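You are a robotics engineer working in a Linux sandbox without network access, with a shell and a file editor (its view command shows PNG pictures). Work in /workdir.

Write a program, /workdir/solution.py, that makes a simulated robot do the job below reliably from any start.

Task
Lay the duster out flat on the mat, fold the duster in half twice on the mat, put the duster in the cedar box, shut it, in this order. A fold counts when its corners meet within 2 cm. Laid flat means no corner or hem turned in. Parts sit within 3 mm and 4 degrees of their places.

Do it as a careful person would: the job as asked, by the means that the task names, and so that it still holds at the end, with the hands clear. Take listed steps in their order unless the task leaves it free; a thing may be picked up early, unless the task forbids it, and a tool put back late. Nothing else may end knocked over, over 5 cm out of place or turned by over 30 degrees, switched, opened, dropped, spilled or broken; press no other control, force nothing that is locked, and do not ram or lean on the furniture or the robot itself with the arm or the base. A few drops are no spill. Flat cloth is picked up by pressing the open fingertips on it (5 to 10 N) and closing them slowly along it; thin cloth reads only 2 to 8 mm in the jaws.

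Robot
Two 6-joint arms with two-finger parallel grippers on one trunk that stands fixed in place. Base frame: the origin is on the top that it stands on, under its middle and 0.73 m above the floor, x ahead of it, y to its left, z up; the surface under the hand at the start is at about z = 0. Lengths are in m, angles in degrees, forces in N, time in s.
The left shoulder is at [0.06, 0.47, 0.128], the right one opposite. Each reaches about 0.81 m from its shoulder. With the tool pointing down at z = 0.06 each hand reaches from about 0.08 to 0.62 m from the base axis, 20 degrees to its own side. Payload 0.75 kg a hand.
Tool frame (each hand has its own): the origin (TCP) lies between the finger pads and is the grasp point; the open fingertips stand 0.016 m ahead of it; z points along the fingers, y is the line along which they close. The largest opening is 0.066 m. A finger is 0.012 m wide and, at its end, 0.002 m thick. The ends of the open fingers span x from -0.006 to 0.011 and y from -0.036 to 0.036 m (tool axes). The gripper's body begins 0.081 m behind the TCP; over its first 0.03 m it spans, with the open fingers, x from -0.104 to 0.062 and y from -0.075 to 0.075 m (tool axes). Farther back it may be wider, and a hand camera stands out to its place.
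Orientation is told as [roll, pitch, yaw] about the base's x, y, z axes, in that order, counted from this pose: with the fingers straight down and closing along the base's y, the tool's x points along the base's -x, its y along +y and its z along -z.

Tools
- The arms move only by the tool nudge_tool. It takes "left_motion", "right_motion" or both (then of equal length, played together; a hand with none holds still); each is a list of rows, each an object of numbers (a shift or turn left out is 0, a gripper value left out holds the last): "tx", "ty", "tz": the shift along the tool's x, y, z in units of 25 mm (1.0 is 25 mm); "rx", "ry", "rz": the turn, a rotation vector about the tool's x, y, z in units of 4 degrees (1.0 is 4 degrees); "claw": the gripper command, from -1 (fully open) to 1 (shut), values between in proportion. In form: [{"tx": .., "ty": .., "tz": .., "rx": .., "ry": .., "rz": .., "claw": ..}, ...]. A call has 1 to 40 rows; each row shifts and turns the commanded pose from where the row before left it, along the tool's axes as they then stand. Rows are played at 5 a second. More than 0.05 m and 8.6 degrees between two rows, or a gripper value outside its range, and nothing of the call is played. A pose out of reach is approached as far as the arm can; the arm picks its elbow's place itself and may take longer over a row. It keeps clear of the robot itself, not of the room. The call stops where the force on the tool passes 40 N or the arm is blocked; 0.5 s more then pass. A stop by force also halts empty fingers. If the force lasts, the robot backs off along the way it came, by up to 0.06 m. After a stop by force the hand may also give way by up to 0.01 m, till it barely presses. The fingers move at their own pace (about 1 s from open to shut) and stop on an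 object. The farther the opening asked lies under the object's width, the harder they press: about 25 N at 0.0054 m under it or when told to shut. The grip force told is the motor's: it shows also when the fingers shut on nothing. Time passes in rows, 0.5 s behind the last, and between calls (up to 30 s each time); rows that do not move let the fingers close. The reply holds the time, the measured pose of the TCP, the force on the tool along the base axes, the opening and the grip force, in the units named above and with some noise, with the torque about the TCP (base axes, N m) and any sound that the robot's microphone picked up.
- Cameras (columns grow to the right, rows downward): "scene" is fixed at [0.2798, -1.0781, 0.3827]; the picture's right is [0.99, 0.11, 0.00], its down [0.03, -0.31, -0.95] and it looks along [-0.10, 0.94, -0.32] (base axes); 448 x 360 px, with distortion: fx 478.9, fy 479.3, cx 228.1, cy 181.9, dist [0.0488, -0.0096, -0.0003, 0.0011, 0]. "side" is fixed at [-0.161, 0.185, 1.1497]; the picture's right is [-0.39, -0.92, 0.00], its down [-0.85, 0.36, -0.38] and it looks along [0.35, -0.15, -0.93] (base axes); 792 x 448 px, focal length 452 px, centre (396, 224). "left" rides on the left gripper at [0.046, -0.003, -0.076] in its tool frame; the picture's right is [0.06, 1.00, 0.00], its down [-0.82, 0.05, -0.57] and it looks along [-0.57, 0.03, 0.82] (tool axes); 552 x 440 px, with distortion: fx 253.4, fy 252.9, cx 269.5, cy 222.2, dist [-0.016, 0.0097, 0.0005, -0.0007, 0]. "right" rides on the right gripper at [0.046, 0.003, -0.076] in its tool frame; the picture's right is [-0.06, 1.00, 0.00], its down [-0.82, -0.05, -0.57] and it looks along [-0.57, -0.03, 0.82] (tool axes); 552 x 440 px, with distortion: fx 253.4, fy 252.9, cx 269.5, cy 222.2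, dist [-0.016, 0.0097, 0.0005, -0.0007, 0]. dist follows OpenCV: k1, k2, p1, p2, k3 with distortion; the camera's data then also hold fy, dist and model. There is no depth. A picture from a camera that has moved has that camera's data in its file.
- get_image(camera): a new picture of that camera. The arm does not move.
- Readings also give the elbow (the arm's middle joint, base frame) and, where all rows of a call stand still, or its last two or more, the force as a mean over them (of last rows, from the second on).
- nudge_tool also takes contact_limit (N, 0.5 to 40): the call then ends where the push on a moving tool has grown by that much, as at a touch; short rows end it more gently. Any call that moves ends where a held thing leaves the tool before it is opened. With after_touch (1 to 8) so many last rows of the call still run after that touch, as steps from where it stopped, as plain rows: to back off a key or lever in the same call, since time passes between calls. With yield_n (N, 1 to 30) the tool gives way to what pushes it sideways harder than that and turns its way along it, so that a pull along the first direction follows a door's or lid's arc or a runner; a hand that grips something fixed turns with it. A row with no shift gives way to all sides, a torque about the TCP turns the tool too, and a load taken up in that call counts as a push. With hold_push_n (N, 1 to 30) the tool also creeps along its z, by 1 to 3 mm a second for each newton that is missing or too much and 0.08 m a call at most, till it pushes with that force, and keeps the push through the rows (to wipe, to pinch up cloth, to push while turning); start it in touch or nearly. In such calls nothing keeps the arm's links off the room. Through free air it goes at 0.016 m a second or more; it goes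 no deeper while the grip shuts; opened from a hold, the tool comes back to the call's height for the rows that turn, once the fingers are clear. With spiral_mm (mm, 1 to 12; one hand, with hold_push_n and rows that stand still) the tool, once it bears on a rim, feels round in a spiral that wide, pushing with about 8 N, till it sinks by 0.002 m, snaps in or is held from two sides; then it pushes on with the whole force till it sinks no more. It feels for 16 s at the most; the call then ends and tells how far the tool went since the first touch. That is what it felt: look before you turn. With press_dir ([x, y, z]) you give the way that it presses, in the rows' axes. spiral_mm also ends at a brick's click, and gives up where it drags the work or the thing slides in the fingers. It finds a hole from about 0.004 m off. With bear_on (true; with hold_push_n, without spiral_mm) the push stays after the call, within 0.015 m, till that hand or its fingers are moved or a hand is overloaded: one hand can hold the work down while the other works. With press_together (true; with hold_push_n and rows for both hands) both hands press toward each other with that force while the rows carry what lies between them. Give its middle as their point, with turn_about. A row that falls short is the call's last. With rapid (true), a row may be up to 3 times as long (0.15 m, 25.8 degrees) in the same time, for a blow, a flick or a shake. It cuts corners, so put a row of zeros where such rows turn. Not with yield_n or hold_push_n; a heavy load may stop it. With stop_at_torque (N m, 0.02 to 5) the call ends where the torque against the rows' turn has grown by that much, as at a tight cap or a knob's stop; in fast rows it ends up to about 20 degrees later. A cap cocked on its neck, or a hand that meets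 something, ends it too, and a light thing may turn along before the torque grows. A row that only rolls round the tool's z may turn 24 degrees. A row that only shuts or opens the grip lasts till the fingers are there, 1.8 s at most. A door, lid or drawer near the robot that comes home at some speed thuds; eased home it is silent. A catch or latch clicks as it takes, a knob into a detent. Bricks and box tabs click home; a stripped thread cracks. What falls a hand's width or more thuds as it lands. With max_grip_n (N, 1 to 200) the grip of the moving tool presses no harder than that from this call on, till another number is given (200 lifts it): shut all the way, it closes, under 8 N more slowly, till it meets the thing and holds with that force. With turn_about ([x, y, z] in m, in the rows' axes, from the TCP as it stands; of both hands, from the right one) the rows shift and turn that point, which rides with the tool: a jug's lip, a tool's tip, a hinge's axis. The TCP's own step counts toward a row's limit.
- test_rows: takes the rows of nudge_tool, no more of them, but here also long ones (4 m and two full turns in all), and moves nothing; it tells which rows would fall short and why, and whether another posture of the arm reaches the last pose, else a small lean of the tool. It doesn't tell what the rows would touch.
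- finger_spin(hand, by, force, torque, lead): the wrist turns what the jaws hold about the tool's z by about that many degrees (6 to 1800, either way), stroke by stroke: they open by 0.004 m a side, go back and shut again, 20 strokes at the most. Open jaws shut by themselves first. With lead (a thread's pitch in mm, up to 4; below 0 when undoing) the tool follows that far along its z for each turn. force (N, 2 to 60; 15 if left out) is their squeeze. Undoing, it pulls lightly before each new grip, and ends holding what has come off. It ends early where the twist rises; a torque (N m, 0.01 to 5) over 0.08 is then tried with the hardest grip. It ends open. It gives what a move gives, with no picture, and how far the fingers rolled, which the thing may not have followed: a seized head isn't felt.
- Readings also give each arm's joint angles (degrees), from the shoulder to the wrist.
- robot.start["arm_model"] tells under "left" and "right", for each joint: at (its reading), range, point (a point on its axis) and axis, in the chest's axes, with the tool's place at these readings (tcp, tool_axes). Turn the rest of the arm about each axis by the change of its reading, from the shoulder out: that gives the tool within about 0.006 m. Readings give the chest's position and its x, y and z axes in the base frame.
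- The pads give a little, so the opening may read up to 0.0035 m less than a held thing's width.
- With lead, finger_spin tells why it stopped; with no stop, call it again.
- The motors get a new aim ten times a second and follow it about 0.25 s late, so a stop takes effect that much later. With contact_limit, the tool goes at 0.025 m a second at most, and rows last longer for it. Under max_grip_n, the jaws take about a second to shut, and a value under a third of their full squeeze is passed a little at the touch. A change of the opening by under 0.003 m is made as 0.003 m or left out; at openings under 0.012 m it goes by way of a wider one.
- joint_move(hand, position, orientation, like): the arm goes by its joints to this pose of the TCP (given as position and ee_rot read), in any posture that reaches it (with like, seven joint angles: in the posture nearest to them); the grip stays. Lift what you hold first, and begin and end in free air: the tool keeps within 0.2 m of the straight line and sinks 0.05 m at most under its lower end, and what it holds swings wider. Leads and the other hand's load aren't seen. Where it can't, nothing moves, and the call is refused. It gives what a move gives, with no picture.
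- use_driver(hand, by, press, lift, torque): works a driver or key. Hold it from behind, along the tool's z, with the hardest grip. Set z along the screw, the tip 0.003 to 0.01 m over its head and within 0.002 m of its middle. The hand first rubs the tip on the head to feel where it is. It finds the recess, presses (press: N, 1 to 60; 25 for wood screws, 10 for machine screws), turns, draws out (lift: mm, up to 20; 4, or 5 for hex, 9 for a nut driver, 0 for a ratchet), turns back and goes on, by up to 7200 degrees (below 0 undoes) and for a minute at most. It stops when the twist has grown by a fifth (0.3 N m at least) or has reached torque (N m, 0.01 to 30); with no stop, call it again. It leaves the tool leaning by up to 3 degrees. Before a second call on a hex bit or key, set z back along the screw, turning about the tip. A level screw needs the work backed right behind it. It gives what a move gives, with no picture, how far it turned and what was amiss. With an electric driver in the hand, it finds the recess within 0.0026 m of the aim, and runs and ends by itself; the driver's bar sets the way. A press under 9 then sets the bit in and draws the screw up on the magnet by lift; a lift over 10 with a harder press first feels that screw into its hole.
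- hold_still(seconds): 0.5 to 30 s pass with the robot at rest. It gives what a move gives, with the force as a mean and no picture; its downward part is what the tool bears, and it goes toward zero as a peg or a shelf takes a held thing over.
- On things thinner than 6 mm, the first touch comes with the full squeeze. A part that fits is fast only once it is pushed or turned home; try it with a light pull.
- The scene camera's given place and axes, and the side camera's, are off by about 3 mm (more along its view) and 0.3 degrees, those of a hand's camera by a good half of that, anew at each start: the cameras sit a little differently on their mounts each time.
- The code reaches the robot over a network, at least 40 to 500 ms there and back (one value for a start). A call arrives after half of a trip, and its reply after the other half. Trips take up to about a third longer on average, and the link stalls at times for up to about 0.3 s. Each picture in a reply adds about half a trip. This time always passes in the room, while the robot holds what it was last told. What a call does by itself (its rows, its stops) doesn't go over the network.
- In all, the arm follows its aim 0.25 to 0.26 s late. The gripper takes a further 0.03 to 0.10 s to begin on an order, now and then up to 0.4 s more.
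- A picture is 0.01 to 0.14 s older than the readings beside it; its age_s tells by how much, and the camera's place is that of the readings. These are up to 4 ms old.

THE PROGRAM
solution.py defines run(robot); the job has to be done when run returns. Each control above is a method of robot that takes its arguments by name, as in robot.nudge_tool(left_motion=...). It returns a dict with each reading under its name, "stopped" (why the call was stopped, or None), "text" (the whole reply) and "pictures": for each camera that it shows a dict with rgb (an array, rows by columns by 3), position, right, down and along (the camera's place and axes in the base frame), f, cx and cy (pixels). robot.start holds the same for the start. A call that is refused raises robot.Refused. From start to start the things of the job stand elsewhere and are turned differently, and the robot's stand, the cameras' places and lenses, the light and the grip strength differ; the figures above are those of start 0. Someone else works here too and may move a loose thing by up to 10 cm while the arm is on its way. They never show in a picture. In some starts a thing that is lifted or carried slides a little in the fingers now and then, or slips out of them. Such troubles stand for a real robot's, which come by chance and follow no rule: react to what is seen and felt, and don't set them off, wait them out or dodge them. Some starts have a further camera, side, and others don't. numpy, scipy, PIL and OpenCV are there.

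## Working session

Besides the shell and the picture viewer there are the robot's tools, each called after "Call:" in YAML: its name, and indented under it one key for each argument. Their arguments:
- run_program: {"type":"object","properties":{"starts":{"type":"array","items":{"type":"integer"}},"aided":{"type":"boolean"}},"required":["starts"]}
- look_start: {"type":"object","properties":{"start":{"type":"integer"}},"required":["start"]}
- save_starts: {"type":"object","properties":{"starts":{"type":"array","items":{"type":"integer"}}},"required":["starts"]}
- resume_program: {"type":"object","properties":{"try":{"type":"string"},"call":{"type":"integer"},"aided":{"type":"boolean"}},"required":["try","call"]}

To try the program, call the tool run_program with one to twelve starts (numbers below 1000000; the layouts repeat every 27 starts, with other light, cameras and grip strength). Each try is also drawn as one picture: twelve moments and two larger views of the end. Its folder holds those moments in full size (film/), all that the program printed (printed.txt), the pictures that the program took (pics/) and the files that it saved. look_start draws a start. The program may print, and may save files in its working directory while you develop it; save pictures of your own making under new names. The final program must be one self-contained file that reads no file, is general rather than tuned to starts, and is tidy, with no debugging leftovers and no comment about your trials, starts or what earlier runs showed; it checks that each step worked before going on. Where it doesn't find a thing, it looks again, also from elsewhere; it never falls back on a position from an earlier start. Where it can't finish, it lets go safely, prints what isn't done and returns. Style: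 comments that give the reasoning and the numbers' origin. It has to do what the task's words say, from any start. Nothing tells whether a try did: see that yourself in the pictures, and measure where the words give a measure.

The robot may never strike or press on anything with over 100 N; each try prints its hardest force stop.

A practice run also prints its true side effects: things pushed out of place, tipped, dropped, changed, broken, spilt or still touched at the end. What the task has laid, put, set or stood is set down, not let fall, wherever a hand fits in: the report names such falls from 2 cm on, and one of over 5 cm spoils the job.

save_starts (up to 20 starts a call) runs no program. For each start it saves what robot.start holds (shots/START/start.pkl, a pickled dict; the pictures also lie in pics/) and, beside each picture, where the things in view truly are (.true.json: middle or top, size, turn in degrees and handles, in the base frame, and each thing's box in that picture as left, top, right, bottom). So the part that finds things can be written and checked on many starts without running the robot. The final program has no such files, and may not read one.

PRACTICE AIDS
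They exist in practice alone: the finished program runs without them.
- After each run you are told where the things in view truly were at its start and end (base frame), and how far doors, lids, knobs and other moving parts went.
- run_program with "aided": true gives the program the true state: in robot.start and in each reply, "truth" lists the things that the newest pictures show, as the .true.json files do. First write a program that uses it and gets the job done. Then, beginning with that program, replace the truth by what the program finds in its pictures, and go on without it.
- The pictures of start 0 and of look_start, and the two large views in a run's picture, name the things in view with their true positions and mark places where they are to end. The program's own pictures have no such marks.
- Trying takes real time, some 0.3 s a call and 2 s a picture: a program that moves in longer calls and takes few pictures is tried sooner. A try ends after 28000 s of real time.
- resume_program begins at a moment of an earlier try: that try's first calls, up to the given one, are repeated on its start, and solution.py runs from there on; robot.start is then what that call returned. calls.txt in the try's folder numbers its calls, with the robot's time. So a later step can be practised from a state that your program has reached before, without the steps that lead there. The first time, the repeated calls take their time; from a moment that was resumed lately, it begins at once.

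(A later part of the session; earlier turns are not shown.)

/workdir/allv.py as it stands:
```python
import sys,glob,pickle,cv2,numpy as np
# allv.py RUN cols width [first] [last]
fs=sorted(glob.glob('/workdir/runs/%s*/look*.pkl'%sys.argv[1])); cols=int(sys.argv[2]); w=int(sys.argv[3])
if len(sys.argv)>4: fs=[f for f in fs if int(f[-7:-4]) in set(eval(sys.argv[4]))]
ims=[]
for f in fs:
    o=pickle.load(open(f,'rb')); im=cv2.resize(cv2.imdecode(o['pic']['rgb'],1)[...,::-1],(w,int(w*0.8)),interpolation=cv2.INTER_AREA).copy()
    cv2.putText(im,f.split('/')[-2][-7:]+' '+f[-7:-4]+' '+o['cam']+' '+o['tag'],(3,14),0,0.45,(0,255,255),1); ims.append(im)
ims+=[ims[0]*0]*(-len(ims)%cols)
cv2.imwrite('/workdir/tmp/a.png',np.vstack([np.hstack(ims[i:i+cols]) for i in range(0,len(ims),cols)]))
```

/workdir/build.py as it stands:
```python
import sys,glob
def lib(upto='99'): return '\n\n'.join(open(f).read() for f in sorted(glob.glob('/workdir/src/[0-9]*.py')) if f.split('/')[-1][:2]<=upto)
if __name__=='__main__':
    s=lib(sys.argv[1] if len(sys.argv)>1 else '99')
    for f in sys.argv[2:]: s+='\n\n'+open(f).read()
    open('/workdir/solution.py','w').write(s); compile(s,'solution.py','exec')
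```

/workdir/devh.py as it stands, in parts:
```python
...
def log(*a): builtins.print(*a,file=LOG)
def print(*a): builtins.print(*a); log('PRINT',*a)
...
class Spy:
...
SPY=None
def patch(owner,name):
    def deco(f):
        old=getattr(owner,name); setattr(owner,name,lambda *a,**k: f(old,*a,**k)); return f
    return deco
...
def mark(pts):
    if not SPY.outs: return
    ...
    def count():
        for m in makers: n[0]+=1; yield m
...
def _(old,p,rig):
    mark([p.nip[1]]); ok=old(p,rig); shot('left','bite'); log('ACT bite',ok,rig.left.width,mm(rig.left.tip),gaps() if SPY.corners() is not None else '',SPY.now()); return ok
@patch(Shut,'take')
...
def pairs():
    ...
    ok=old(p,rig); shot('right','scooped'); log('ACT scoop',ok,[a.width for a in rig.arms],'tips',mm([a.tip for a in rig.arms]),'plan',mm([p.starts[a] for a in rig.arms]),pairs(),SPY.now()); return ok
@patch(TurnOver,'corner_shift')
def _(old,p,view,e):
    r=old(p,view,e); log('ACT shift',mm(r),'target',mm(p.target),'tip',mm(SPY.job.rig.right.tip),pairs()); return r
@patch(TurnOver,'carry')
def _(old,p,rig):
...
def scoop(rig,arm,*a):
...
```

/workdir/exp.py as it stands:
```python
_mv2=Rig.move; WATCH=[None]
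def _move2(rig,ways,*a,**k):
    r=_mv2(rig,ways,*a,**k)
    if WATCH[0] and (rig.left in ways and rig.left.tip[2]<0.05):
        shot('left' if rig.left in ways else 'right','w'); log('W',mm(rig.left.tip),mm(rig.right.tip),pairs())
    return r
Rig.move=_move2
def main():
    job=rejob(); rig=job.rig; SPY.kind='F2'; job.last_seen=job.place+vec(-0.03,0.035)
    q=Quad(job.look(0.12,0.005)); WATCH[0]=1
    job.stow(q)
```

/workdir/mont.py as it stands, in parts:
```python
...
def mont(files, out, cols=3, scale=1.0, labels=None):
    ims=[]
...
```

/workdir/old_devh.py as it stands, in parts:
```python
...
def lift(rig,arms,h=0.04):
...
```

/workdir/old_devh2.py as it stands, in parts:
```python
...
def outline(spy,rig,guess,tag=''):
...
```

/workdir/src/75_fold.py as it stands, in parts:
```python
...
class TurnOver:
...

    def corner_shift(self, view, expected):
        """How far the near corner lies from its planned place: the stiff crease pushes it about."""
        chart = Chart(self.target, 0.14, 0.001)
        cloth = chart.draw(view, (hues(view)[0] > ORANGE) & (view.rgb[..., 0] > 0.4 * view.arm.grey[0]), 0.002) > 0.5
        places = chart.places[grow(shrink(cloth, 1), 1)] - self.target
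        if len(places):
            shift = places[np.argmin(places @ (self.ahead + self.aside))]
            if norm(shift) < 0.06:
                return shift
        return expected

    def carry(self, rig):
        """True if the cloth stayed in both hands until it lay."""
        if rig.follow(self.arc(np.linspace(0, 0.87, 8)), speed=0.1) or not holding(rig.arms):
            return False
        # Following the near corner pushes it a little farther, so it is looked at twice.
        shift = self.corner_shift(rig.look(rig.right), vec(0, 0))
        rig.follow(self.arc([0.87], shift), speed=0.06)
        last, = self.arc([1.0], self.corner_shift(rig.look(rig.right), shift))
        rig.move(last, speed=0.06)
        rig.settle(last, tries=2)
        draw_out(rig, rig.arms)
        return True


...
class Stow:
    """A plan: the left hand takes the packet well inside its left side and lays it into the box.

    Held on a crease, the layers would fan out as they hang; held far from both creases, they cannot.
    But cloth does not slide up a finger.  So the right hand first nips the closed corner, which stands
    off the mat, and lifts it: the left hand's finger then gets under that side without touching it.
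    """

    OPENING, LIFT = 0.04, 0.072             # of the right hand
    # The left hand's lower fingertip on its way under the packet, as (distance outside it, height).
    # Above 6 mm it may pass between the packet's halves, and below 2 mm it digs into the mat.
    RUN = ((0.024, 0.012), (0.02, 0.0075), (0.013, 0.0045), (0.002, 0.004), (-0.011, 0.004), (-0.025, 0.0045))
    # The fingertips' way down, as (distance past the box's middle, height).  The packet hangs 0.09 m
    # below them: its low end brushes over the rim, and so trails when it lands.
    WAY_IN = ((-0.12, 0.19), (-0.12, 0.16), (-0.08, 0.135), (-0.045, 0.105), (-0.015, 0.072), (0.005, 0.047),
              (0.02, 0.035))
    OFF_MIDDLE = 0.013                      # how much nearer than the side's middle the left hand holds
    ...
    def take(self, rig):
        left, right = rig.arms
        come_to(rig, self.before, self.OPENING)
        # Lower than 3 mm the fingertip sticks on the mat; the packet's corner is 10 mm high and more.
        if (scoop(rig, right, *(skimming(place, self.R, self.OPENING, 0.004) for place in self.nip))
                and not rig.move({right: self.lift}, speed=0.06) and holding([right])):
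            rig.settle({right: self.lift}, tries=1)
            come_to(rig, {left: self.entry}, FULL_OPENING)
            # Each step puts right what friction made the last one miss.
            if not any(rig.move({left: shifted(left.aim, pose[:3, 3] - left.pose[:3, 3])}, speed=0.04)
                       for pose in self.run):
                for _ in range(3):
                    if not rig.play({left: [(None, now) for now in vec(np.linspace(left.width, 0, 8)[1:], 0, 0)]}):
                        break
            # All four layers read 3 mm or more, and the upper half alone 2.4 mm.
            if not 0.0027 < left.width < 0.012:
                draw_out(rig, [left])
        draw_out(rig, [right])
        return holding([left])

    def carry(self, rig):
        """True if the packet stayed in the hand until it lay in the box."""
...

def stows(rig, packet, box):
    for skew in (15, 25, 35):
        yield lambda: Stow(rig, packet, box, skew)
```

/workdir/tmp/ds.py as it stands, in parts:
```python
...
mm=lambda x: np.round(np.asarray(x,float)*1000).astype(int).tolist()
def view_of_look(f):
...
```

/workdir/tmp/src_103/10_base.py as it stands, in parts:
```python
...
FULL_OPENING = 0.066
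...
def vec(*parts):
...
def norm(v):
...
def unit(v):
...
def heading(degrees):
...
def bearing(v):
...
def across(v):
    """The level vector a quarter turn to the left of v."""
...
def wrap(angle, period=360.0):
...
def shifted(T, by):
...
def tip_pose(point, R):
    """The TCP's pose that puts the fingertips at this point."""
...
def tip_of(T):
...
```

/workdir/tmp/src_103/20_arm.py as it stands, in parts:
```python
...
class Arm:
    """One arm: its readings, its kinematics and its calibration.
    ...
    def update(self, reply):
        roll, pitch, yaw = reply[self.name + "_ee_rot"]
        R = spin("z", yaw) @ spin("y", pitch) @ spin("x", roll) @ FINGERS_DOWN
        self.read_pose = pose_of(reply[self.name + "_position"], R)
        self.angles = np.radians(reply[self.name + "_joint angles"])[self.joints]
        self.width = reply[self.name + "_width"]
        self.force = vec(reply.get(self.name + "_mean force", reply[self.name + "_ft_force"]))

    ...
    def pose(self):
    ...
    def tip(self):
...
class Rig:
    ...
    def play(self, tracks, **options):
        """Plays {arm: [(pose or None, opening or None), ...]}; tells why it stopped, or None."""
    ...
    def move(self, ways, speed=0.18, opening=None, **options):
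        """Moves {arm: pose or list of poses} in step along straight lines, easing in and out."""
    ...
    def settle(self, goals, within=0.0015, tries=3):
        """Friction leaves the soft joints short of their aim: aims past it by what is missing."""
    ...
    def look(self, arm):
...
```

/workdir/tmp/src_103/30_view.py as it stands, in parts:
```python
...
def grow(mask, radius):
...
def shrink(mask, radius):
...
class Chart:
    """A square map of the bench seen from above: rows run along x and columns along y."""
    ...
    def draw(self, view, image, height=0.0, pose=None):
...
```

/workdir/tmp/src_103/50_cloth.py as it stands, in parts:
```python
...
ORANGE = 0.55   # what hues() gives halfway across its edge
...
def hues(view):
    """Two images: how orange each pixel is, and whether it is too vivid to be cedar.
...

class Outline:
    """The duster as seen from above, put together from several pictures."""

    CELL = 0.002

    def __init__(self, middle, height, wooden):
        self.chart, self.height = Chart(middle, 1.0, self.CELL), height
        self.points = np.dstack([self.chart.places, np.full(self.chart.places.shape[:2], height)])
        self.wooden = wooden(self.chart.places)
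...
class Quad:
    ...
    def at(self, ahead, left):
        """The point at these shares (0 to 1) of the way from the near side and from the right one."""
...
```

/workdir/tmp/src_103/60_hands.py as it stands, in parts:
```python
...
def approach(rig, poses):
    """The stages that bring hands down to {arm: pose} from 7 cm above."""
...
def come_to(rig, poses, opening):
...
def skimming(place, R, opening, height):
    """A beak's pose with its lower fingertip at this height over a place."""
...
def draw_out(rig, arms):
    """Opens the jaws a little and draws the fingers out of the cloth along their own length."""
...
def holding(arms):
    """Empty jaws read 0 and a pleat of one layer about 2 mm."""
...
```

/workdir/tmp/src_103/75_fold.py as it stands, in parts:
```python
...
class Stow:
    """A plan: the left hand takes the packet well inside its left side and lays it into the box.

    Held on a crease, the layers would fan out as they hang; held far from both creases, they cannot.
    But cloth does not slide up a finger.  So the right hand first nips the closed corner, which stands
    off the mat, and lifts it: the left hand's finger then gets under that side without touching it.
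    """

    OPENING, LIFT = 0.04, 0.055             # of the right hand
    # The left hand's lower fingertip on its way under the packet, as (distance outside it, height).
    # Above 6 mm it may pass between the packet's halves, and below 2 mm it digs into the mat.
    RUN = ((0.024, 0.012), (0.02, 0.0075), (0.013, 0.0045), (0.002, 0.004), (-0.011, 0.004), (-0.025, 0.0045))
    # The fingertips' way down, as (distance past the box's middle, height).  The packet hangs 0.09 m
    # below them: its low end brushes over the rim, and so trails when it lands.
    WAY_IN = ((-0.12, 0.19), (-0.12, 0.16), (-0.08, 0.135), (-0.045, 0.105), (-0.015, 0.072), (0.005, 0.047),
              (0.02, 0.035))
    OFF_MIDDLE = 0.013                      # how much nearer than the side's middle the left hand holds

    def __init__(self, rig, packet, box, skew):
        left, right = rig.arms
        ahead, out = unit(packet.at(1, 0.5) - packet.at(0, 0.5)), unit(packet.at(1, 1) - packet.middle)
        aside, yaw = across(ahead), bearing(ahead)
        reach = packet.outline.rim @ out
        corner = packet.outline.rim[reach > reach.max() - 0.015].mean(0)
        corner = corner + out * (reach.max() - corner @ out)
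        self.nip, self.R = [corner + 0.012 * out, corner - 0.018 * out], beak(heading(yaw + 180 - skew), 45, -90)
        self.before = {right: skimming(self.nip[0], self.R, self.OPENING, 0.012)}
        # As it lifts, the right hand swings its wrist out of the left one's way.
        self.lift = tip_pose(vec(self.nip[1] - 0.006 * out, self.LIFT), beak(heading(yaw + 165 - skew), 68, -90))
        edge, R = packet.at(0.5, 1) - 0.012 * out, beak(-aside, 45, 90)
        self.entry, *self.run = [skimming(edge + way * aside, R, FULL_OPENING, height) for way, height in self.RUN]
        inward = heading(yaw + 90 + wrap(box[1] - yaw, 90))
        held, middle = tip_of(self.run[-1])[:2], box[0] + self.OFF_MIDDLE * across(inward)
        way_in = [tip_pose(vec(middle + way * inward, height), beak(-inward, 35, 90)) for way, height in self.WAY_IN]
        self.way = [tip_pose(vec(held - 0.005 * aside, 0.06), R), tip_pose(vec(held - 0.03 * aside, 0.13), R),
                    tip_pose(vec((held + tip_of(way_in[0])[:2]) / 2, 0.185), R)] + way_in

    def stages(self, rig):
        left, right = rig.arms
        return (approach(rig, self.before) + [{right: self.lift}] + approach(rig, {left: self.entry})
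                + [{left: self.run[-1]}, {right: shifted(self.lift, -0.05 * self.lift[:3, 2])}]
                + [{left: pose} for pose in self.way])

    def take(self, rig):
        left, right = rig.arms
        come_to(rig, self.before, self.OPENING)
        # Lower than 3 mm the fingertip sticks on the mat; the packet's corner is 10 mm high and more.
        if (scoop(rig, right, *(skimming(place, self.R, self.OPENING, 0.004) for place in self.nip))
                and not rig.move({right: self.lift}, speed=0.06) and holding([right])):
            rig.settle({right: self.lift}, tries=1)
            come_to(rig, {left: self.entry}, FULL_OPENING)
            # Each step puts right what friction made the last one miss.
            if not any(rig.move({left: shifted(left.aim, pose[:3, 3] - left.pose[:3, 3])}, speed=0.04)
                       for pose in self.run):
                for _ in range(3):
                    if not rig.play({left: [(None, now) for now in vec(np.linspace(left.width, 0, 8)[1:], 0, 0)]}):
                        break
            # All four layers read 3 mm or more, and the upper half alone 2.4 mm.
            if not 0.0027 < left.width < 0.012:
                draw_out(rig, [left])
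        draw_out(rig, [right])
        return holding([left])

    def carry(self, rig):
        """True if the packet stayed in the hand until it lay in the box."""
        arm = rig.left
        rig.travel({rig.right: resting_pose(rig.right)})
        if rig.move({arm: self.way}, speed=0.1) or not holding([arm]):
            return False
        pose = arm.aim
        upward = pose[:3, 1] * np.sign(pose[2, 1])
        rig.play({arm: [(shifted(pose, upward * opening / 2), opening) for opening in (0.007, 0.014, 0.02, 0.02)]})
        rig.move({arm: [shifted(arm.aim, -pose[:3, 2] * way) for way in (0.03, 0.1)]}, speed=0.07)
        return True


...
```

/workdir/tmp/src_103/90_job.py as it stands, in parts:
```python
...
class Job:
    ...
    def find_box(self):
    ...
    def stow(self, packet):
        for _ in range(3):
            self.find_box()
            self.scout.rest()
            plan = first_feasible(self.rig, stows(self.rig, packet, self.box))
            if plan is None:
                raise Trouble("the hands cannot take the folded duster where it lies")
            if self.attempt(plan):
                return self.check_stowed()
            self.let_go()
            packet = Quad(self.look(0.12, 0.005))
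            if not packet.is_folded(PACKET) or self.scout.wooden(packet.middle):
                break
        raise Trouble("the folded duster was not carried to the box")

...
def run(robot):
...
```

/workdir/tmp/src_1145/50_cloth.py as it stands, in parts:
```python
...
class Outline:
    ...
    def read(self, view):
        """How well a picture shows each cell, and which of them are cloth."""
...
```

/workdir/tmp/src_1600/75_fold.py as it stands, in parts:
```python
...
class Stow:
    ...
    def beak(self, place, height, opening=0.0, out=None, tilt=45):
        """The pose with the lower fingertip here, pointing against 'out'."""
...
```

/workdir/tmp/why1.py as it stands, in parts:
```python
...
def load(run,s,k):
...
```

```bash
cd /workdir; cut -c1-200 runs/105_start87/log.txt | grep -v "^ #.*look" | sed -n '/PLAN/,$p' | head -44; python3 allv.py 105_start87 4 395 "range(4,16)"
```

```text
PLAN Stow tried 1 tests 1 cpu 0.1 
 #12 t274.3 r 11 [0.2322, -0.0155, 0.0417] [42.5, 1.5, 87.0] F [0.5, 2.3, 3.8] w 0.0395 0.1   
 #13 t275.3 r 2 [0.2318, -0.0165, 0.0289] [42.7, 2.0, 86.5] F [-0.5, -0.7, 3.3] w 0.0395 0.0   
 #14 t276.5 r 3 [0.2323, -0.0159, 0.0218] [42.7, 2.0, 86.4] F [0.5, 1.3, 3.9] w 0.0395 0.1   
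 #15 t278.3 r 6 [0.2207, -0.0388, 0.0197] [43.2, 0.8, 86.3] F [12.1, 14.5, 2.3] w 0.0392 0.0   
 #16 t279.7 r 3 [0.2173, -0.0419, 0.0199] [43.1, 0.8, 85.8] F [11.6, 14.0, 3.7] w 0.0392 0.0   
 #17 t282.1 r 9 [0.2155, -0.044, 0.0091] [43.3, 1.4, 87.3] F [-8.67, -11.26, 2.63] w 0.0083 17.3   
ACT nip True 0.0083
 #18 t284.3 r 8 [0.2178, -0.0487, 0.0649] [66.2, 1.0, 72.5] F [8.6, 10.8, -7.0] w 0.0085 18.2   
 #19 t285.2 r 2 [0.2182, -0.0509, 0.0705] [66.2, 0.7, 72.2] F [10.2, 10.9, -5.5] w 0.0085 18.0   
 #20 t288.9 l 13 [0.1611, -0.0234, 0.0536] [-45.8, 0.3, 8.7] F [1.9, -0.2, 0.5] w 0.0659 0.1   
W [159, -31, 42] [212, -33, 74] [[116, -136, 3], [124, -135, 1], [126, -140, 14], [133, -144, 4]]
 #22 t290.4 l 2 [0.1601, -0.0211, 0.0474] [-45.5, 1.3, 9.3] F [1.3, -0.6, 1.0] w 0.0659 0.0   
 #23 t291.6 l 3 [0.1587, -0.0224, 0.0416] [-45.4, 1.6, 9.4] F [0.6, 2.2, 1.8] w 0.0659 0.1   
W [156, -30, 30] [212, -33, 74] [[116, -136, 3], [124, -134, 1], [126, -139, 14], [133, -143, 4]]
 #25 t292.9 l 3 [0.1599, -0.0288, 0.0405] [-45.7, 1.8, 9.6] F [-0.8, 10.0, 7.3] w 0.0654 0.1   
W [157, -37, 29] [212, -33, 74] [[118, -138, 3], [126, -136, 1], [128, -141, 14], [136, -145, 3]]
 #27 t294.4 l 4 [0.1601, -0.043, 0.0403] [-46.1, 1.9, 9.7] F [-1.3, 11.7, 8.7] w 0.0651 0.0   
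W [158, -51, 29] [212, -33, 74] [[123, -144, 3], [130, -141, 1], [133, -146, 14], [141, -149, 3]]
 #29 t296.0 l 4 [0.1618, -0.0556, 0.0403] [-46.3, 1.9, 9.9] F [-1.8, 10.5, 10.6] w 0.065 0.1   
W [160, -63, 29] [212, -33, 75] [[124, -146, 3], [131, -142, 1], [135, -147, 14], [143, -150, 3]]
 #31 t297.5 l 4 [0.1647, -0.0691, 0.0404] [-46.3, 1.8, 9.8] F [-2.5, 12.0, 10.2] w 0.0651 0.1   
W [163, -77, 29] [212, -33, 75] [[129, -149, 3], [136, -145, 1], [140, -150, 14], [147, -152, 3]]
 #33 t302.4 l 9 [0.163, -0.0676, 0.0323] [-45.2, 1.5, 9.2] F [-1.02, 4.76, 3.92] w 0.0046 27.2   
 #34 t303.9 r 4 [0.2179, -0.0523, 0.073] [66.3, 0.5, 72.0] F [7.54, 7.82, -4.6] w 0.0204 0.1   
 #35 t305.7 r 6 [0.2609, -0.0686, 0.0994] [66.1, -0.1, 71.6] F [-10.6, -7.2, 1.0] w 0.0204 0.0   
ACT bite True 0.0046 [160, -75, 20] [9, 14, 15, 18, 16, 13] t306 #36
 #37 t308.6 r 11 [0.2732, -0.2814, 0.219] [-3.1, 3.0, 52.3] F [6.3, 5.9, 3.7] w 0.0659 0.1   
 #38 t315.5 l 31 [0.2809, 0.2302, 0.058] [-36.6, -0.3, 2.6] F [1.0, 0.6, 5.3] w 0.0045 27.0   
W [275, 227, 43] [271, -269, 203] [[237, 158, 18], [258, 191, 18], [243, 160, 33], [249, 156, 25]]
 #40 t317.0 l 4 [0.2761, 0.227, 0.057] [-36.0, 0.5, 2.9] F [-3.6, 3.8, -2.5] w 0.02 0.2   
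 #41 t319.4 l 9 [0.2739, 0.2811, 0.1368] [-36.7, 0.7, 1.8] F [0.7, -0.9, -9.3] w 0.02 0.0   
 #43 t323.3 l 16 [0.2871, 0.1948, 0.1846] [-1.6, 23.4, -89.7] F [-6.5, 10.7, -4.6] w 0.0655 0.1   
FOUND box [286.3 210.7] [0.7379] (array([285.8, 210. ,  35. ]), -90.0, 0) t323 #44
CRASH Traceback (most recent call last):
  File "solution.py", line 2327, in run
    try: main()
         ~~~~^^
  File "solution.py", line 2395, in main
    job.stow(q)
    ~~~~~~~~^^^
  File "solution.py", line 2246, in <lambda>
    old=getattr(owner,name); setattr(owner,name,lambda *a,**k: f(old,*a,**k)); return f
                                                               ~^^^^^^^^^^^^
```

View /workdir/tmp/a.png

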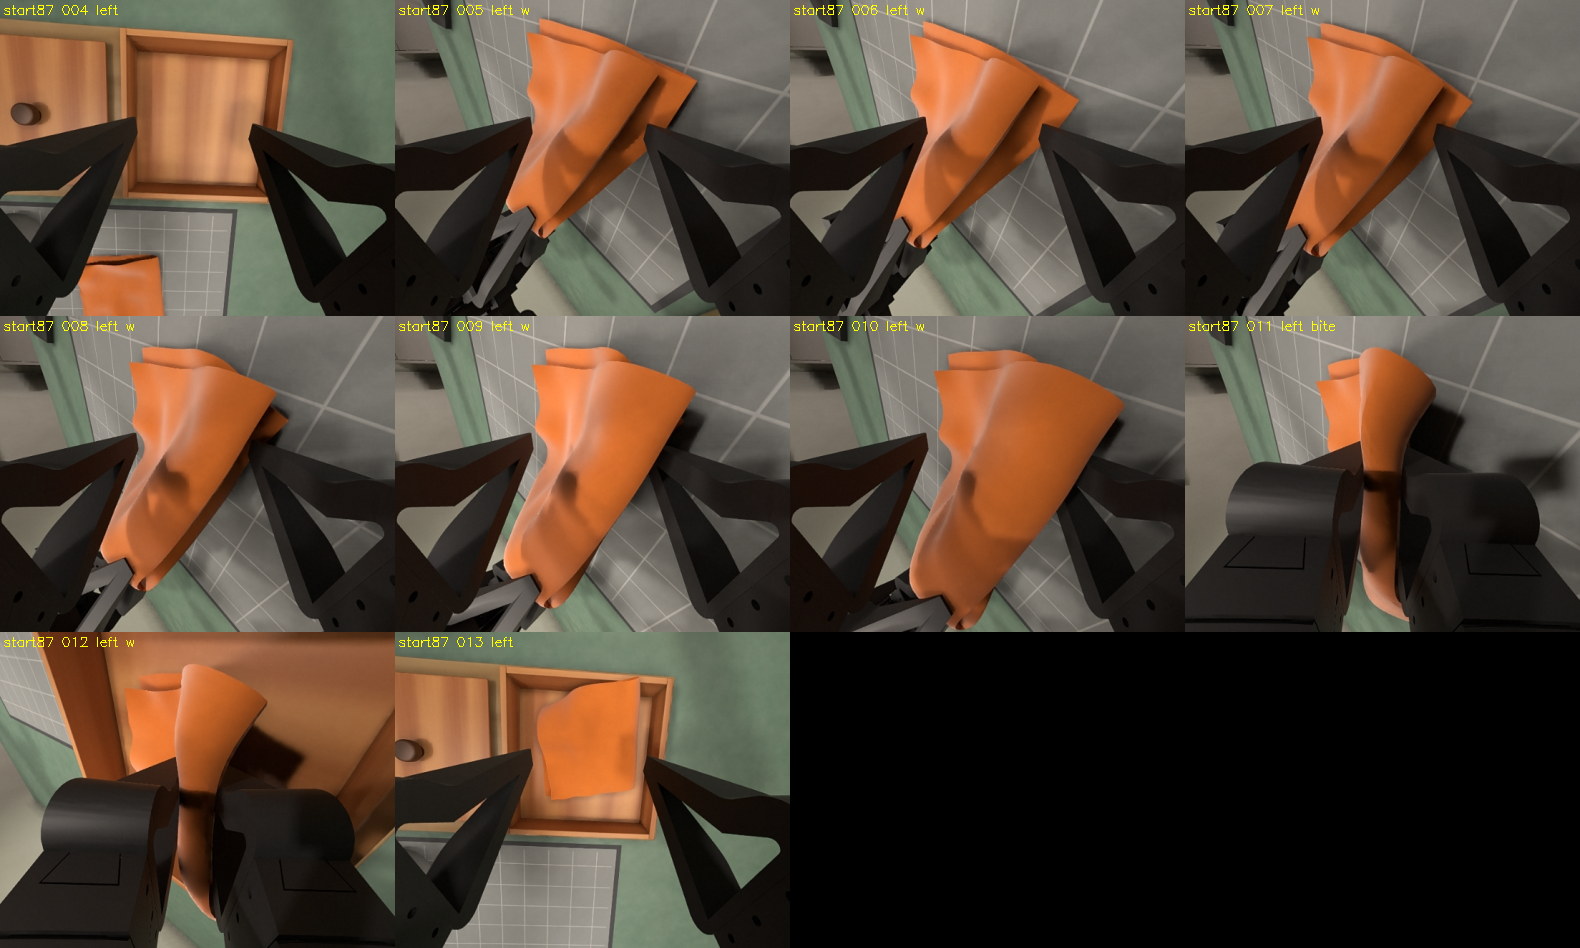

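```bash
cd /workdir/tmp; cat > ent.py <<'E'
from ds import *
from mont import mont
ims=[];labs=[]
for d,ns in (('104_start87',(10,12,13)),('105_start87',(5,7,8))):
  for n in ns:
    f='/workdir/runs/%s/look%03d.pkl'%(d,n); v=view_of_look(f); l=pickle.load(open(f,'rb'))
    st=dict(l['read']); st['arm_model']=l['model']; r=Arm('right',st); r.errors=l['errors']['right']
    ch=Chart((0.16,-0.06),0.26,0.0005); im=np.nan_to_num(ch.draw(v,v.raw,0.002)).astype(np.uint8)
    cloth=ch.draw(v,(hues(v)[0]>ORANGE)&(v.rgb[...,0]>0.4*v.arm.grey[0]),0.002)>0.5
    P=ch.places[grow(shrink(cloth,2),2)]; c=P[np.argmax(P@vec(-1,1))]
    low=tip_of(v.tool)-v.tool[:3,1]*np.sign(v.tool[2,1])*0.033
    print(d,n,'cam',mm(v.pose[:3,3]),'corner',mm(c),'nip',mm(r.tip),'finger',mm(low),'share %.2f'%((low[0]-c[0])/(r.tip[0]-c[0])))
    im=im.copy()
    for p,col in ((c,(255,0,0)),(r.tip[:2],(0,255,0)),(low[:2],(0,0,255))):
        a,b=(p-ch.origin)/ch.cell; cv2.circle(im,(int(b),int(a)),4,col,-1)
    ims.append(im[::-1,::-1].copy()); labs.append('%s %d'%(d,n))
mont(ims,'/workdir/tmp/a.png',3,1,labs)
E
python3 ent.py
```

```text
104_start87 10 cam [102, 26, 110] corner [106, -12] nip [211, -32, 57] finger [157, -8, 19] share 0.49
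104_start87 12 cam [100, 20, 97] corner [106, -12] nip [212, -33, 57] finger [153, -13, 4] share 0.44
104_start87 13 cam [103, 6, 97] corner [106, -12] nip [212, -33, 58] finger [156, -26, 4] share 0.47
105_start87 5 cam [102, 27, 110] corner [124, 0] nip [212, -33, 74] finger [156, -8, 19] share 0.37
105_start87 7 cam [100, 21, 98] corner [128, -6] nip [212, -33, 74] finger [154, -14, 6] share 0.31
105_start87 8 cam [101, 7, 98] corner [129, -19] nip [212, -33, 74] finger [154, -28, 5] share 0.31
```

View /workdir/tmp/a.png

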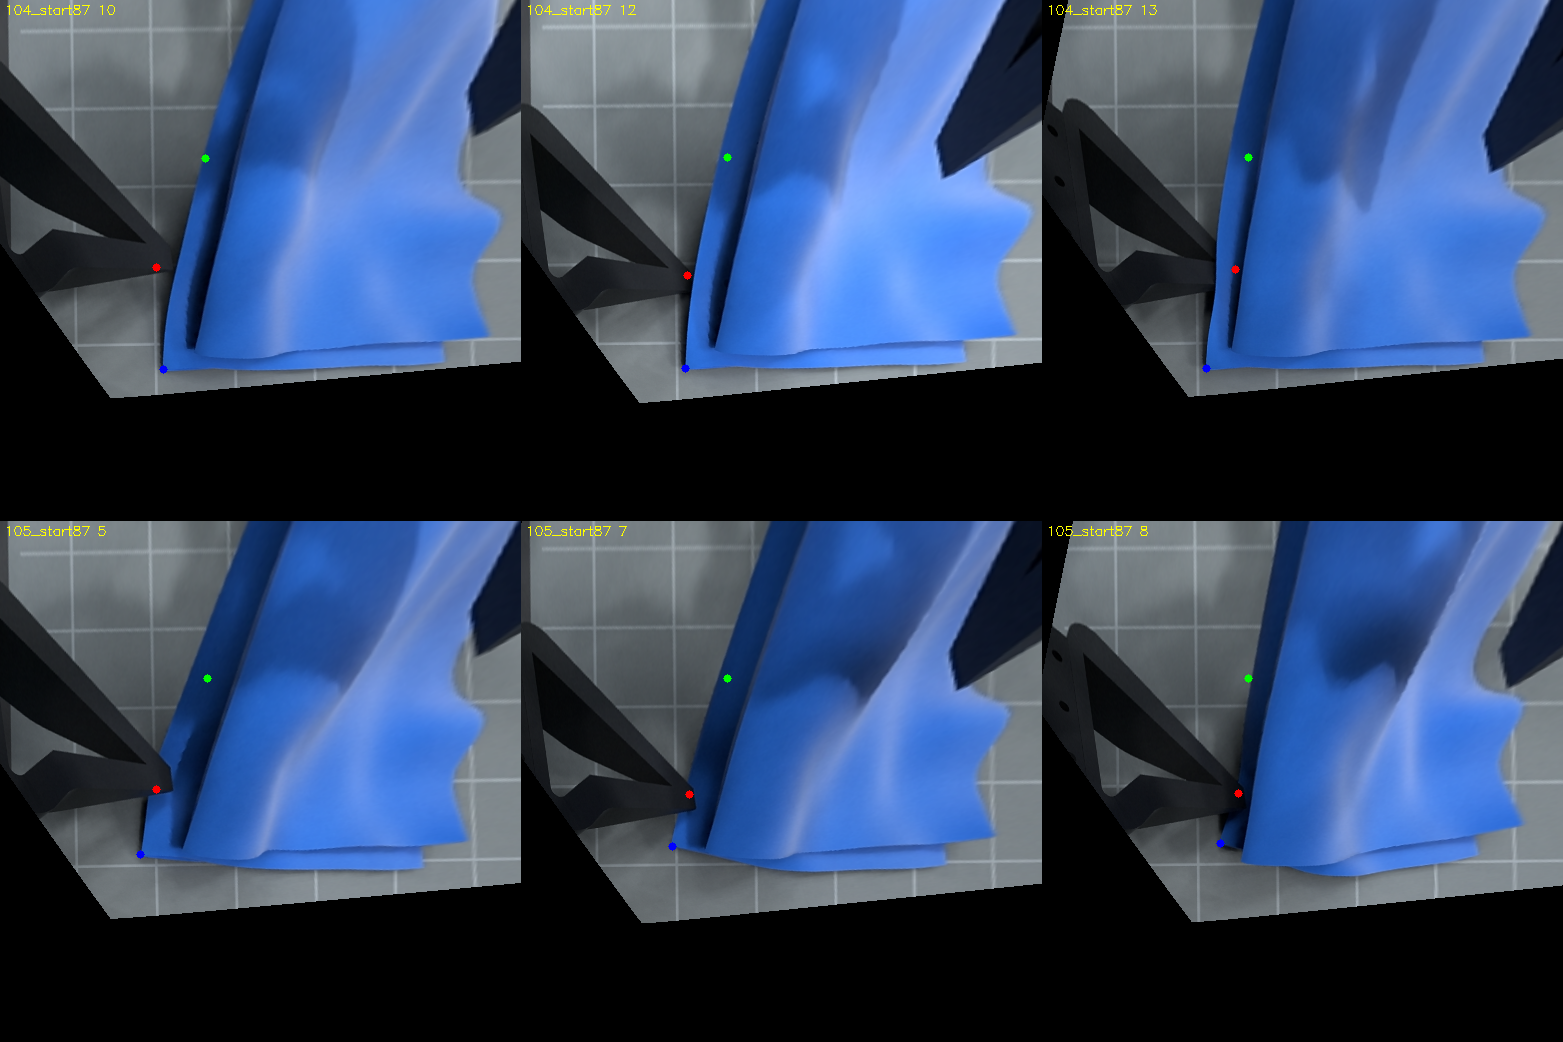

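```bash
cd /workdir; python3 - <<'E'
def sub(f,a,b):
    s=open(f).read(); assert s.count(a)==1,(f,a,s.count(a)); open(f,'w').write(s.replace(a,b))
sub('src/20_arm.py','''        self.width = reply[self.name + "_width"]
''','''        self.width, self.squeeze = reply[self.name + "_width"], reply[self.name + "_finger_force"]
''')
sub('src/50_cloth.py','''class Outline:''','''def corner_shift(view, planned, outward):
    """How far from its planned place this picture shows a corner that lies on the mat; None if it does not."""
    chart = Chart(planned, 0.14, 0.001)
    cloth = chart.draw(view, (hues(view)[0] > ORANGE) & (view.rgb[..., 0] > 0.4 * view.arm.grey[0]), 0.002) > 0.5
    shifts = chart.places[grow(shrink(cloth, 1), 1)] - planned
    shift = shifts[np.argmax(shifts @ outward)] if len(shifts) else None
    return shift if shift is not None and norm(shift) < 0.06 else None


class Outline:''')
f='src/75_fold.py'
s=open(f).read()
i=s.index('    def corner_shift('); j=s.index('    def carry(self, rig):\n        """True if the cloth stayed in both')
s=s[:i]+'''    def near_corner(self, rig, expected):
        """How far the near corner lies from its planned place: the stiff crease pushes it about."""
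        shift = corner_shift(rig.look(rig.right), self.target, -self.ahead - self.aside)
        return expected if shift is None else shift

'''+s[j:]
s=s.replace("self.corner_shift(rig.look(rig.right), vec(0, 0))","self.near_corner(rig, vec(0, 0))").replace("self.corner_shift(rig.look(rig.right), shift)","self.near_corner(rig, shift)")
i=s.index('    OPENING, LIFT = '); j=s.index('    def carry(self, rig):\n        """True if the packet stayed')
s=s[:i]+'''    OPENING, LIFT = 0.04, 0.055             # of the right hand
    # The left hand's lower fingertip on its way under the packet, as (distance outside it, height).
    # Above 6 mm it may pass between the packet's halves, and below 2 mm it digs into the mat.
    RUN = ((0.028, 0.012), (0.025, 0.0075), (0.017, 0.0045), (0.004, 0.004), (-0.01, 0.004), (-0.024, 0.0045))
    # It enters at this share of the way from the corner on the mat to the nip; nearer, the side sags too low.
    SHARE = 0.54
    # The fingertips' way down, as (distance past the box's middle, height).  The packet hangs 0.09 m
    # below them: its low end brushes over the rim, and so trails when it lands.
    WAY_IN = ((-0.12, 0.19), (-0.12, 0.16), (-0.08, 0.135), (-0.045, 0.105), (-0.015, 0.072), (0.005, 0.047),
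              (0.02, 0.035))

    def __init__(self, rig, packet, box, skew, height, least_nip):
        ahead, out = unit(packet.at(1, 0.5) - packet.at(0, 0.5)), unit(packet.at(1, 1) - packet.middle)
        aside, yaw = across(ahead), bearing(ahead)
        reach = packet.outline.rim @ out
        corner = packet.outline.rim[reach > reach.max() - 0.015].mean(0)
        corner = corner + out * (reach.max() - corner @ out)
        R, self.least_nip = beak(heading(yaw + 180 - skew), 45, -90), least_nip
        self.before = {rig.right: skimming(corner + 0.012 * out, R, self.OPENING, 0.012)}
        self.nip = [skimming(corner + way * out, R, self.OPENING, height) for way in (0.012, -0.018)]
        # As it lifts, the right hand swings its wrist out of the left one's way, and draws the packet 1 cm along.
        self.lift = tip_pose(vec(corner - 0.024 * out, self.LIFT), beak(heading(yaw + 165 - skew), 68, -90))
        self.foot, self.outward = packet.at(0, 1) + 0.01 * out, aside - ahead
        edge, R = self.foot + self.SHARE * (tip_of(self.lift)[:2] - self.foot), beak(-aside, 45, 90)
        self.lookout = {rig.left: skimming(edge + 0.036 * aside - 0.012 * ahead, R, FULL_OPENING, 0.025)}
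        self.run = [skimming(edge + way * aside, R, FULL_OPENING, height) for way, height in self.RUN]
        inward, held = heading(yaw + 90 + wrap(box[1] - yaw, 90)), tip_of(self.run[-1])[:2]
        way_in = [tip_pose(vec(box[0] + way * inward, height), beak(-inward, 35, 90)) for way, height in self.WAY_IN]
        self.way = [tip_pose(vec(held - 0.005 * aside, 0.06), R), tip_pose(vec(held - 0.03 * aside, 0.13), R),
                    tip_pose(vec((held + tip_of(way_in[0])[:2]) / 2, 0.185), R)] + way_in

    def stages(self, rig):
        left, right = rig.arms
        return (approach(rig, self.before) + [{right: self.lift}] + approach(rig, self.lookout)
                + [{left: self.run[-1]}, {right: shifted(self.lift, -0.05 * self.lift[:3, 2])}]
                + [{left: pose} for pose in self.way])

    def bite(self, rig):
        """The left hand goes under the lifted side and shuts."""
        arm = rig.left
        come_to(rig, self.lookout, FULL_OPENING)
        shift = corner_shift(rig.look(arm), self.foot, self.outward)
        if shift is None:
            return
        # Each step puts right what friction made the last one miss.
        goals = [pose[:3, 3] + vec((1 - self.SHARE) * shift, 0) for pose in self.run]
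        if not any(rig.move({arm: shifted(arm.aim, goal - arm.pose[:3, 3])}, speed=0.04) for goal in goals):
            for _ in range(3):
                if not rig.play({arm: [(None, now) for now in vec(np.linspace(arm.width, 0, 8)[1:], 0, 0)]}):
                    break
        # All four layers read 3 mm or more, and the upper half alone 2.4 mm.
        if not 0.0027 < arm.width < 0.012:
            draw_out(rig, [arm])

    def take(self, rig):
        right = rig.right
        come_to(rig, self.before, self.OPENING)
        # The pads give 1 mm under a squeeze of 30 N.
        if (scoop(rig, right, *self.nip) and right.width + right.squeeze / 30000 > self.least_nip
                and not rig.move({right: self.lift}, speed=0.06) and holding([right])):
            rig.settle({right: self.lift}, tries=1)
            self.bite(rig)
        draw_out(rig, [right])
        return holding([rig.left])

'''+s[j:]
i=s.index('def stows(')
s=s[:i]+'''# The attempts at the nip, as (the fingertip's height, the least thickness that will do).  A nip under
# 3.8 mm has only the upper half, so the next goes lower; under 3 mm the fingertip may stick on the mat.
NIPS = ((0.004, 0.0038), (0.003, 0.0038), (0.003, 0.003), (0.004, 0.0))


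def stows(rig, packet, box, nip):
    for skew in (15, 25, 35):
        yield lambda: Stow(rig, packet, box, skew, *nip)
'''
open(f,'w').write(s)
sub('src/90_job.py','''        for _ in range(3):
            self.find_box()''','''        for nip in NIPS:
            self.find_box()''')
sub('src/90_job.py',"stows(self.rig, packet, self.box)","stows(self.rig, packet, self.box, nip)")
sub('devh.py',"mark([p.nip[1]]); ok","mark([tip_of(p.nip[1])[:2]]); ok")
sub('devh.py','''@patch(TurnOver,'corner_shift')
def _(old,p,view,e):
    r=old(p,view,e); log('ACT shift',mm(r),'target',mm(p.target),'tip',mm(SPY.job.rig.right.tip),pairs()); return r
''','''_cs=corner_shift
def corner_shift(view,planned,out):
    r=_cs(view,planned,out); log('ACT shift',None if r is None else mm(r),'target',mm(planned),'tip',mm(SPY.job.rig.right.tip),pairs()); return r
''')
E
python3 build.py 99 devh.py exp.py
```

```text
(no output)
```

Call:
resume_program:
  try: "103_start87"
  call: 174
  aided: true

```text
start 87: the program ran to its end; ended at 329 s after 46 calls; force stops 0; side effects: none; picture: runs/106_start87/film.png
truly, at the start (base frame, m): duster middle [0.362, -0.477, 0.016], its own corners [[0.387, -0.596, 0.019], [0.314, -0.568, 0.001], [0.321, -0.334, 0.002], [0.436, -0.508, 0.023]], 36% lying open; mat top [0.158, -0.131, 0.0], turned 90.0 degrees; duster box top [0.288, 0.204, 0.017], turned -180.0 degrees; cedar lid middle [0.063, 0.204, 0.027], turned -90.0 degrees; cedar box middle [0.288, 0.204, 0.035], turned -90.0 degrees; cedar box job board middle [0.183, 0.204, 0.006], turned -90.0 degrees
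truly, at the end (base frame, m): duster middle [0.295, 0.209, 0.021], its own corners [[0.234, 0.136, 0.02], [0.238, 0.139, 0.018], [0.245, 0.137, 0.033], [0.248, 0.133, 0.02]], 27% lying open; mat top [0.158, -0.131, 0.0], turned 90.0 degrees; duster box top [0.288, 0.204, 0.017], turned -180.0 degrees; cedar lid middle [0.063, 0.204, 0.027], turned -90.0 degrees; cedar box middle [0.288, 0.204, 0.035], turned -90.0 degrees; cedar box job board middle [0.183, 0.204, 0.006], turned -90.0 degrees
```

```bash
cd /workdir; cut -c1-200 runs/106_start87/log.txt | grep -v "^ #.*look" | sed -n '/PLAN/,$p' | head -44; python3 allv.py 106_start87 4 395 "range(5,17)"
```

```text
PLAN Stow tried 1 tests 1 cpu 0.1 
 #12 t274.6 r 11 [0.2321, -0.0156, 0.0412] [42.5, 1.6, 86.9] F [1.1, 1.0, 3.9] w 0.0395 0.1   
 #13 t275.6 r 2 [0.2319, -0.0155, 0.0304] [42.7, 2.0, 86.5] F [0.9, 1.9, 4.6] w 0.0395 0.0   
 #14 t276.8 r 3 [0.2312, -0.0161, 0.0205] [42.7, 1.9, 86.4] F [1.2, 2.4, 4.4] w 0.0395 0.1   
 #15 t278.6 r 6 [0.2201, -0.0377, 0.0195] [43.4, 0.6, 86.2] F [12.6, 13.9, 3.4] w 0.0392 0.0   
 #16 t279.8 r 3 [0.2171, -0.0412, 0.0197] [43.2, 0.4, 85.8] F [13.7, 13.4, 5.3] w 0.0392 0.1   
 #17 t282.2 r 9 [0.2134, -0.0448, 0.0091] [43.5, 1.6, 87.5] F [-9.0, -11.68, 3.88] w 0.0081 18.8   
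ACT nip True 0.0081
 #18 t284.2 r 7 [0.2161, -0.0483, 0.0484] [66.2, 1.0, 72.6] F [8.7, 10.7, -7.2] w 0.0085 20.1   
 #19 t285.2 r 2 [0.2191, -0.0514, 0.0539] [66.4, 0.5, 72.2] F [8.3, 10.9, -7.8] w 0.0085 19.4   
 #20 t288.6 l 13 [0.1523, -0.0109, 0.066] [-45.6, 0.1, 8.3] F [2.7, -0.6, 1.6] w 0.0659 0.0   
 #21 t289.7 l 2 [0.1511, -0.0081, 0.0607] [-45.9, 1.5, 9.1] F [0.7, 0.3, 0.2] w 0.0659 0.1   
ACT shift [7, 7] target [102, -20] tip [214, -33, 57] [[109, -145, 3], [116, -144, 1], [119, -148, 14], [126, -152, 4]]
 #23 t291.4 l 5 [0.1664, -0.0064, 0.0442] [-45.6, 1.8, 9.6] F [-1.2, 3.0, 4.2] w 0.0659 0.0   
W [164, -14, 33] [213, -33, 57] [[109, -145, 3], [116, -143, 1], [119, -148, 14], [126, -152, 4]]
 #25 t292.8 l 3 [0.1673, -0.0108, 0.0394] [-45.3, 1.9, 9.6] F [-2.4, 9.3, 4.9] w 0.0659 0.0   
W [165, -18, 28] [213, -33, 57] [[109, -145, 3], [116, -143, 1], [119, -148, 14], [126, -152, 4]]
 #27 t294.1 l 3 [0.1696, -0.0217, 0.0392] [-45.4, 2.0, 9.7] F [-1.8, 9.4, 4.2] w 0.0659 0.1   
W [167, -29, 28] [213, -33, 58] [[109, -145, 3], [116, -143, 1], [119, -148, 14], [126, -152, 4]]
 #29 t295.7 l 4 [0.1702, -0.035, 0.0388] [-45.4, 2.1, 9.8] F [-2.4, 12.2, 6.9] w 0.0659 0.2   
W [168, -42, 27] [213, -33, 58] [[109, -145, 3], [116, -143, 1], [119, -148, 14], [126, -152, 4]]
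 #31 t297.2 l 4 [0.172, -0.0487, 0.0396] [-45.4, 2.0, 9.9] F [-2.6, 8.9, 4.2] w 0.0659 0.0   
W [170, -56, 28] [213, -34, 58] [[109, -145, 3], [116, -143, 1], [119, -148, 14], [126, -152, 4]]
 #33 t298.7 l 4 [0.1735, -0.0617, 0.0395] [-45.3, 1.9, 9.8] F [-3.1, 10.5, 3.6] w 0.0659 0.1   
W [172, -69, 27] [213, -34, 58] [[109, -145, 3], [116, -143, 1], [119, -148, 14], [126, -152, 4]]
 #35 t303.1 l 9 [0.1726, -0.0632, 0.0396] [-45.4, 2.0, 9.8] F [-2.93, 8.12, 3.85] w 0.0031 27.1   
 #36 t309.3 r 4 [0.2188, -0.0521, 0.0578] [66.5, 0.1, 72.3] F [2.6, 3.14, -0.31] w 0.0204 0.1   
 #37 t311.1 r 6 [0.2613, -0.0697, 0.0816] [66.5, -0.3, 71.7] F [-8.7, -7.0, 1.3] w 0.0204 0.1   
ACT bite True 0.0031 [171, -71, 28] [8, 16, 12, 19, 17, 14] t311 #38
 #39 t314.0 r 11 [0.273, -0.2821, 0.2191] [-3.1, 3.1, 52.5] F [6.4, 7.0, 4.8] w 0.0659 0.1   
 #40 t320.6 l 30 [0.2923, 0.2334, 0.0561] [-37.0, -0.3, 2.6] F [1.8, -0.4, 5.3] w 0.0031 27.2   
W [286, 230, 41] [271, -270, 203] [[232, 144, 20], [237, 147, 18], [244, 145, 32], [246, 141, 20]]
 #42 t322.2 l 4 [0.2876, 0.2288, 0.0551] [-36.3, 0.4, 2.8] F [-3.3, 2.7, -3.3] w 0.0199 0.1   
 #43 t324.6 l 9 [0.2844, 0.284, 0.1358] [-36.8, 0.7, 2.1] F [-0.4, -1.9, -6.9] w 0.0199 0.1   
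 #45 t328.5 l 16 [0.2844, 0.1969, 0.1832] [-1.5, 23.1, -89.6] F [-7.1, 10.6, -4.3] w 0.0659 0.1   
FOUND box [286.9 211. ] [0.736] (array([285.8, 210. ,  35. ]), -90.0, 0) t328 #46
QUAD 2 box t328 #46 open 0.24 mid [292, 218] sides [133, 139, 127, 129] diag [193, 180] blunt [12, 0, 3, 6] tip [105, 106, 107, 113] stray 10 true sides [5, 7, 5, 14] diag [11, 12] open 0.27 top 0.033
CRASH Traceback (most recent call last):
  File "solution.py", line 2345, in run
    try: main()
         ~~~~^^
  File "solution.py", line 2413, in main
    job.stow(q)
    ~~~~~~~~^^^
```

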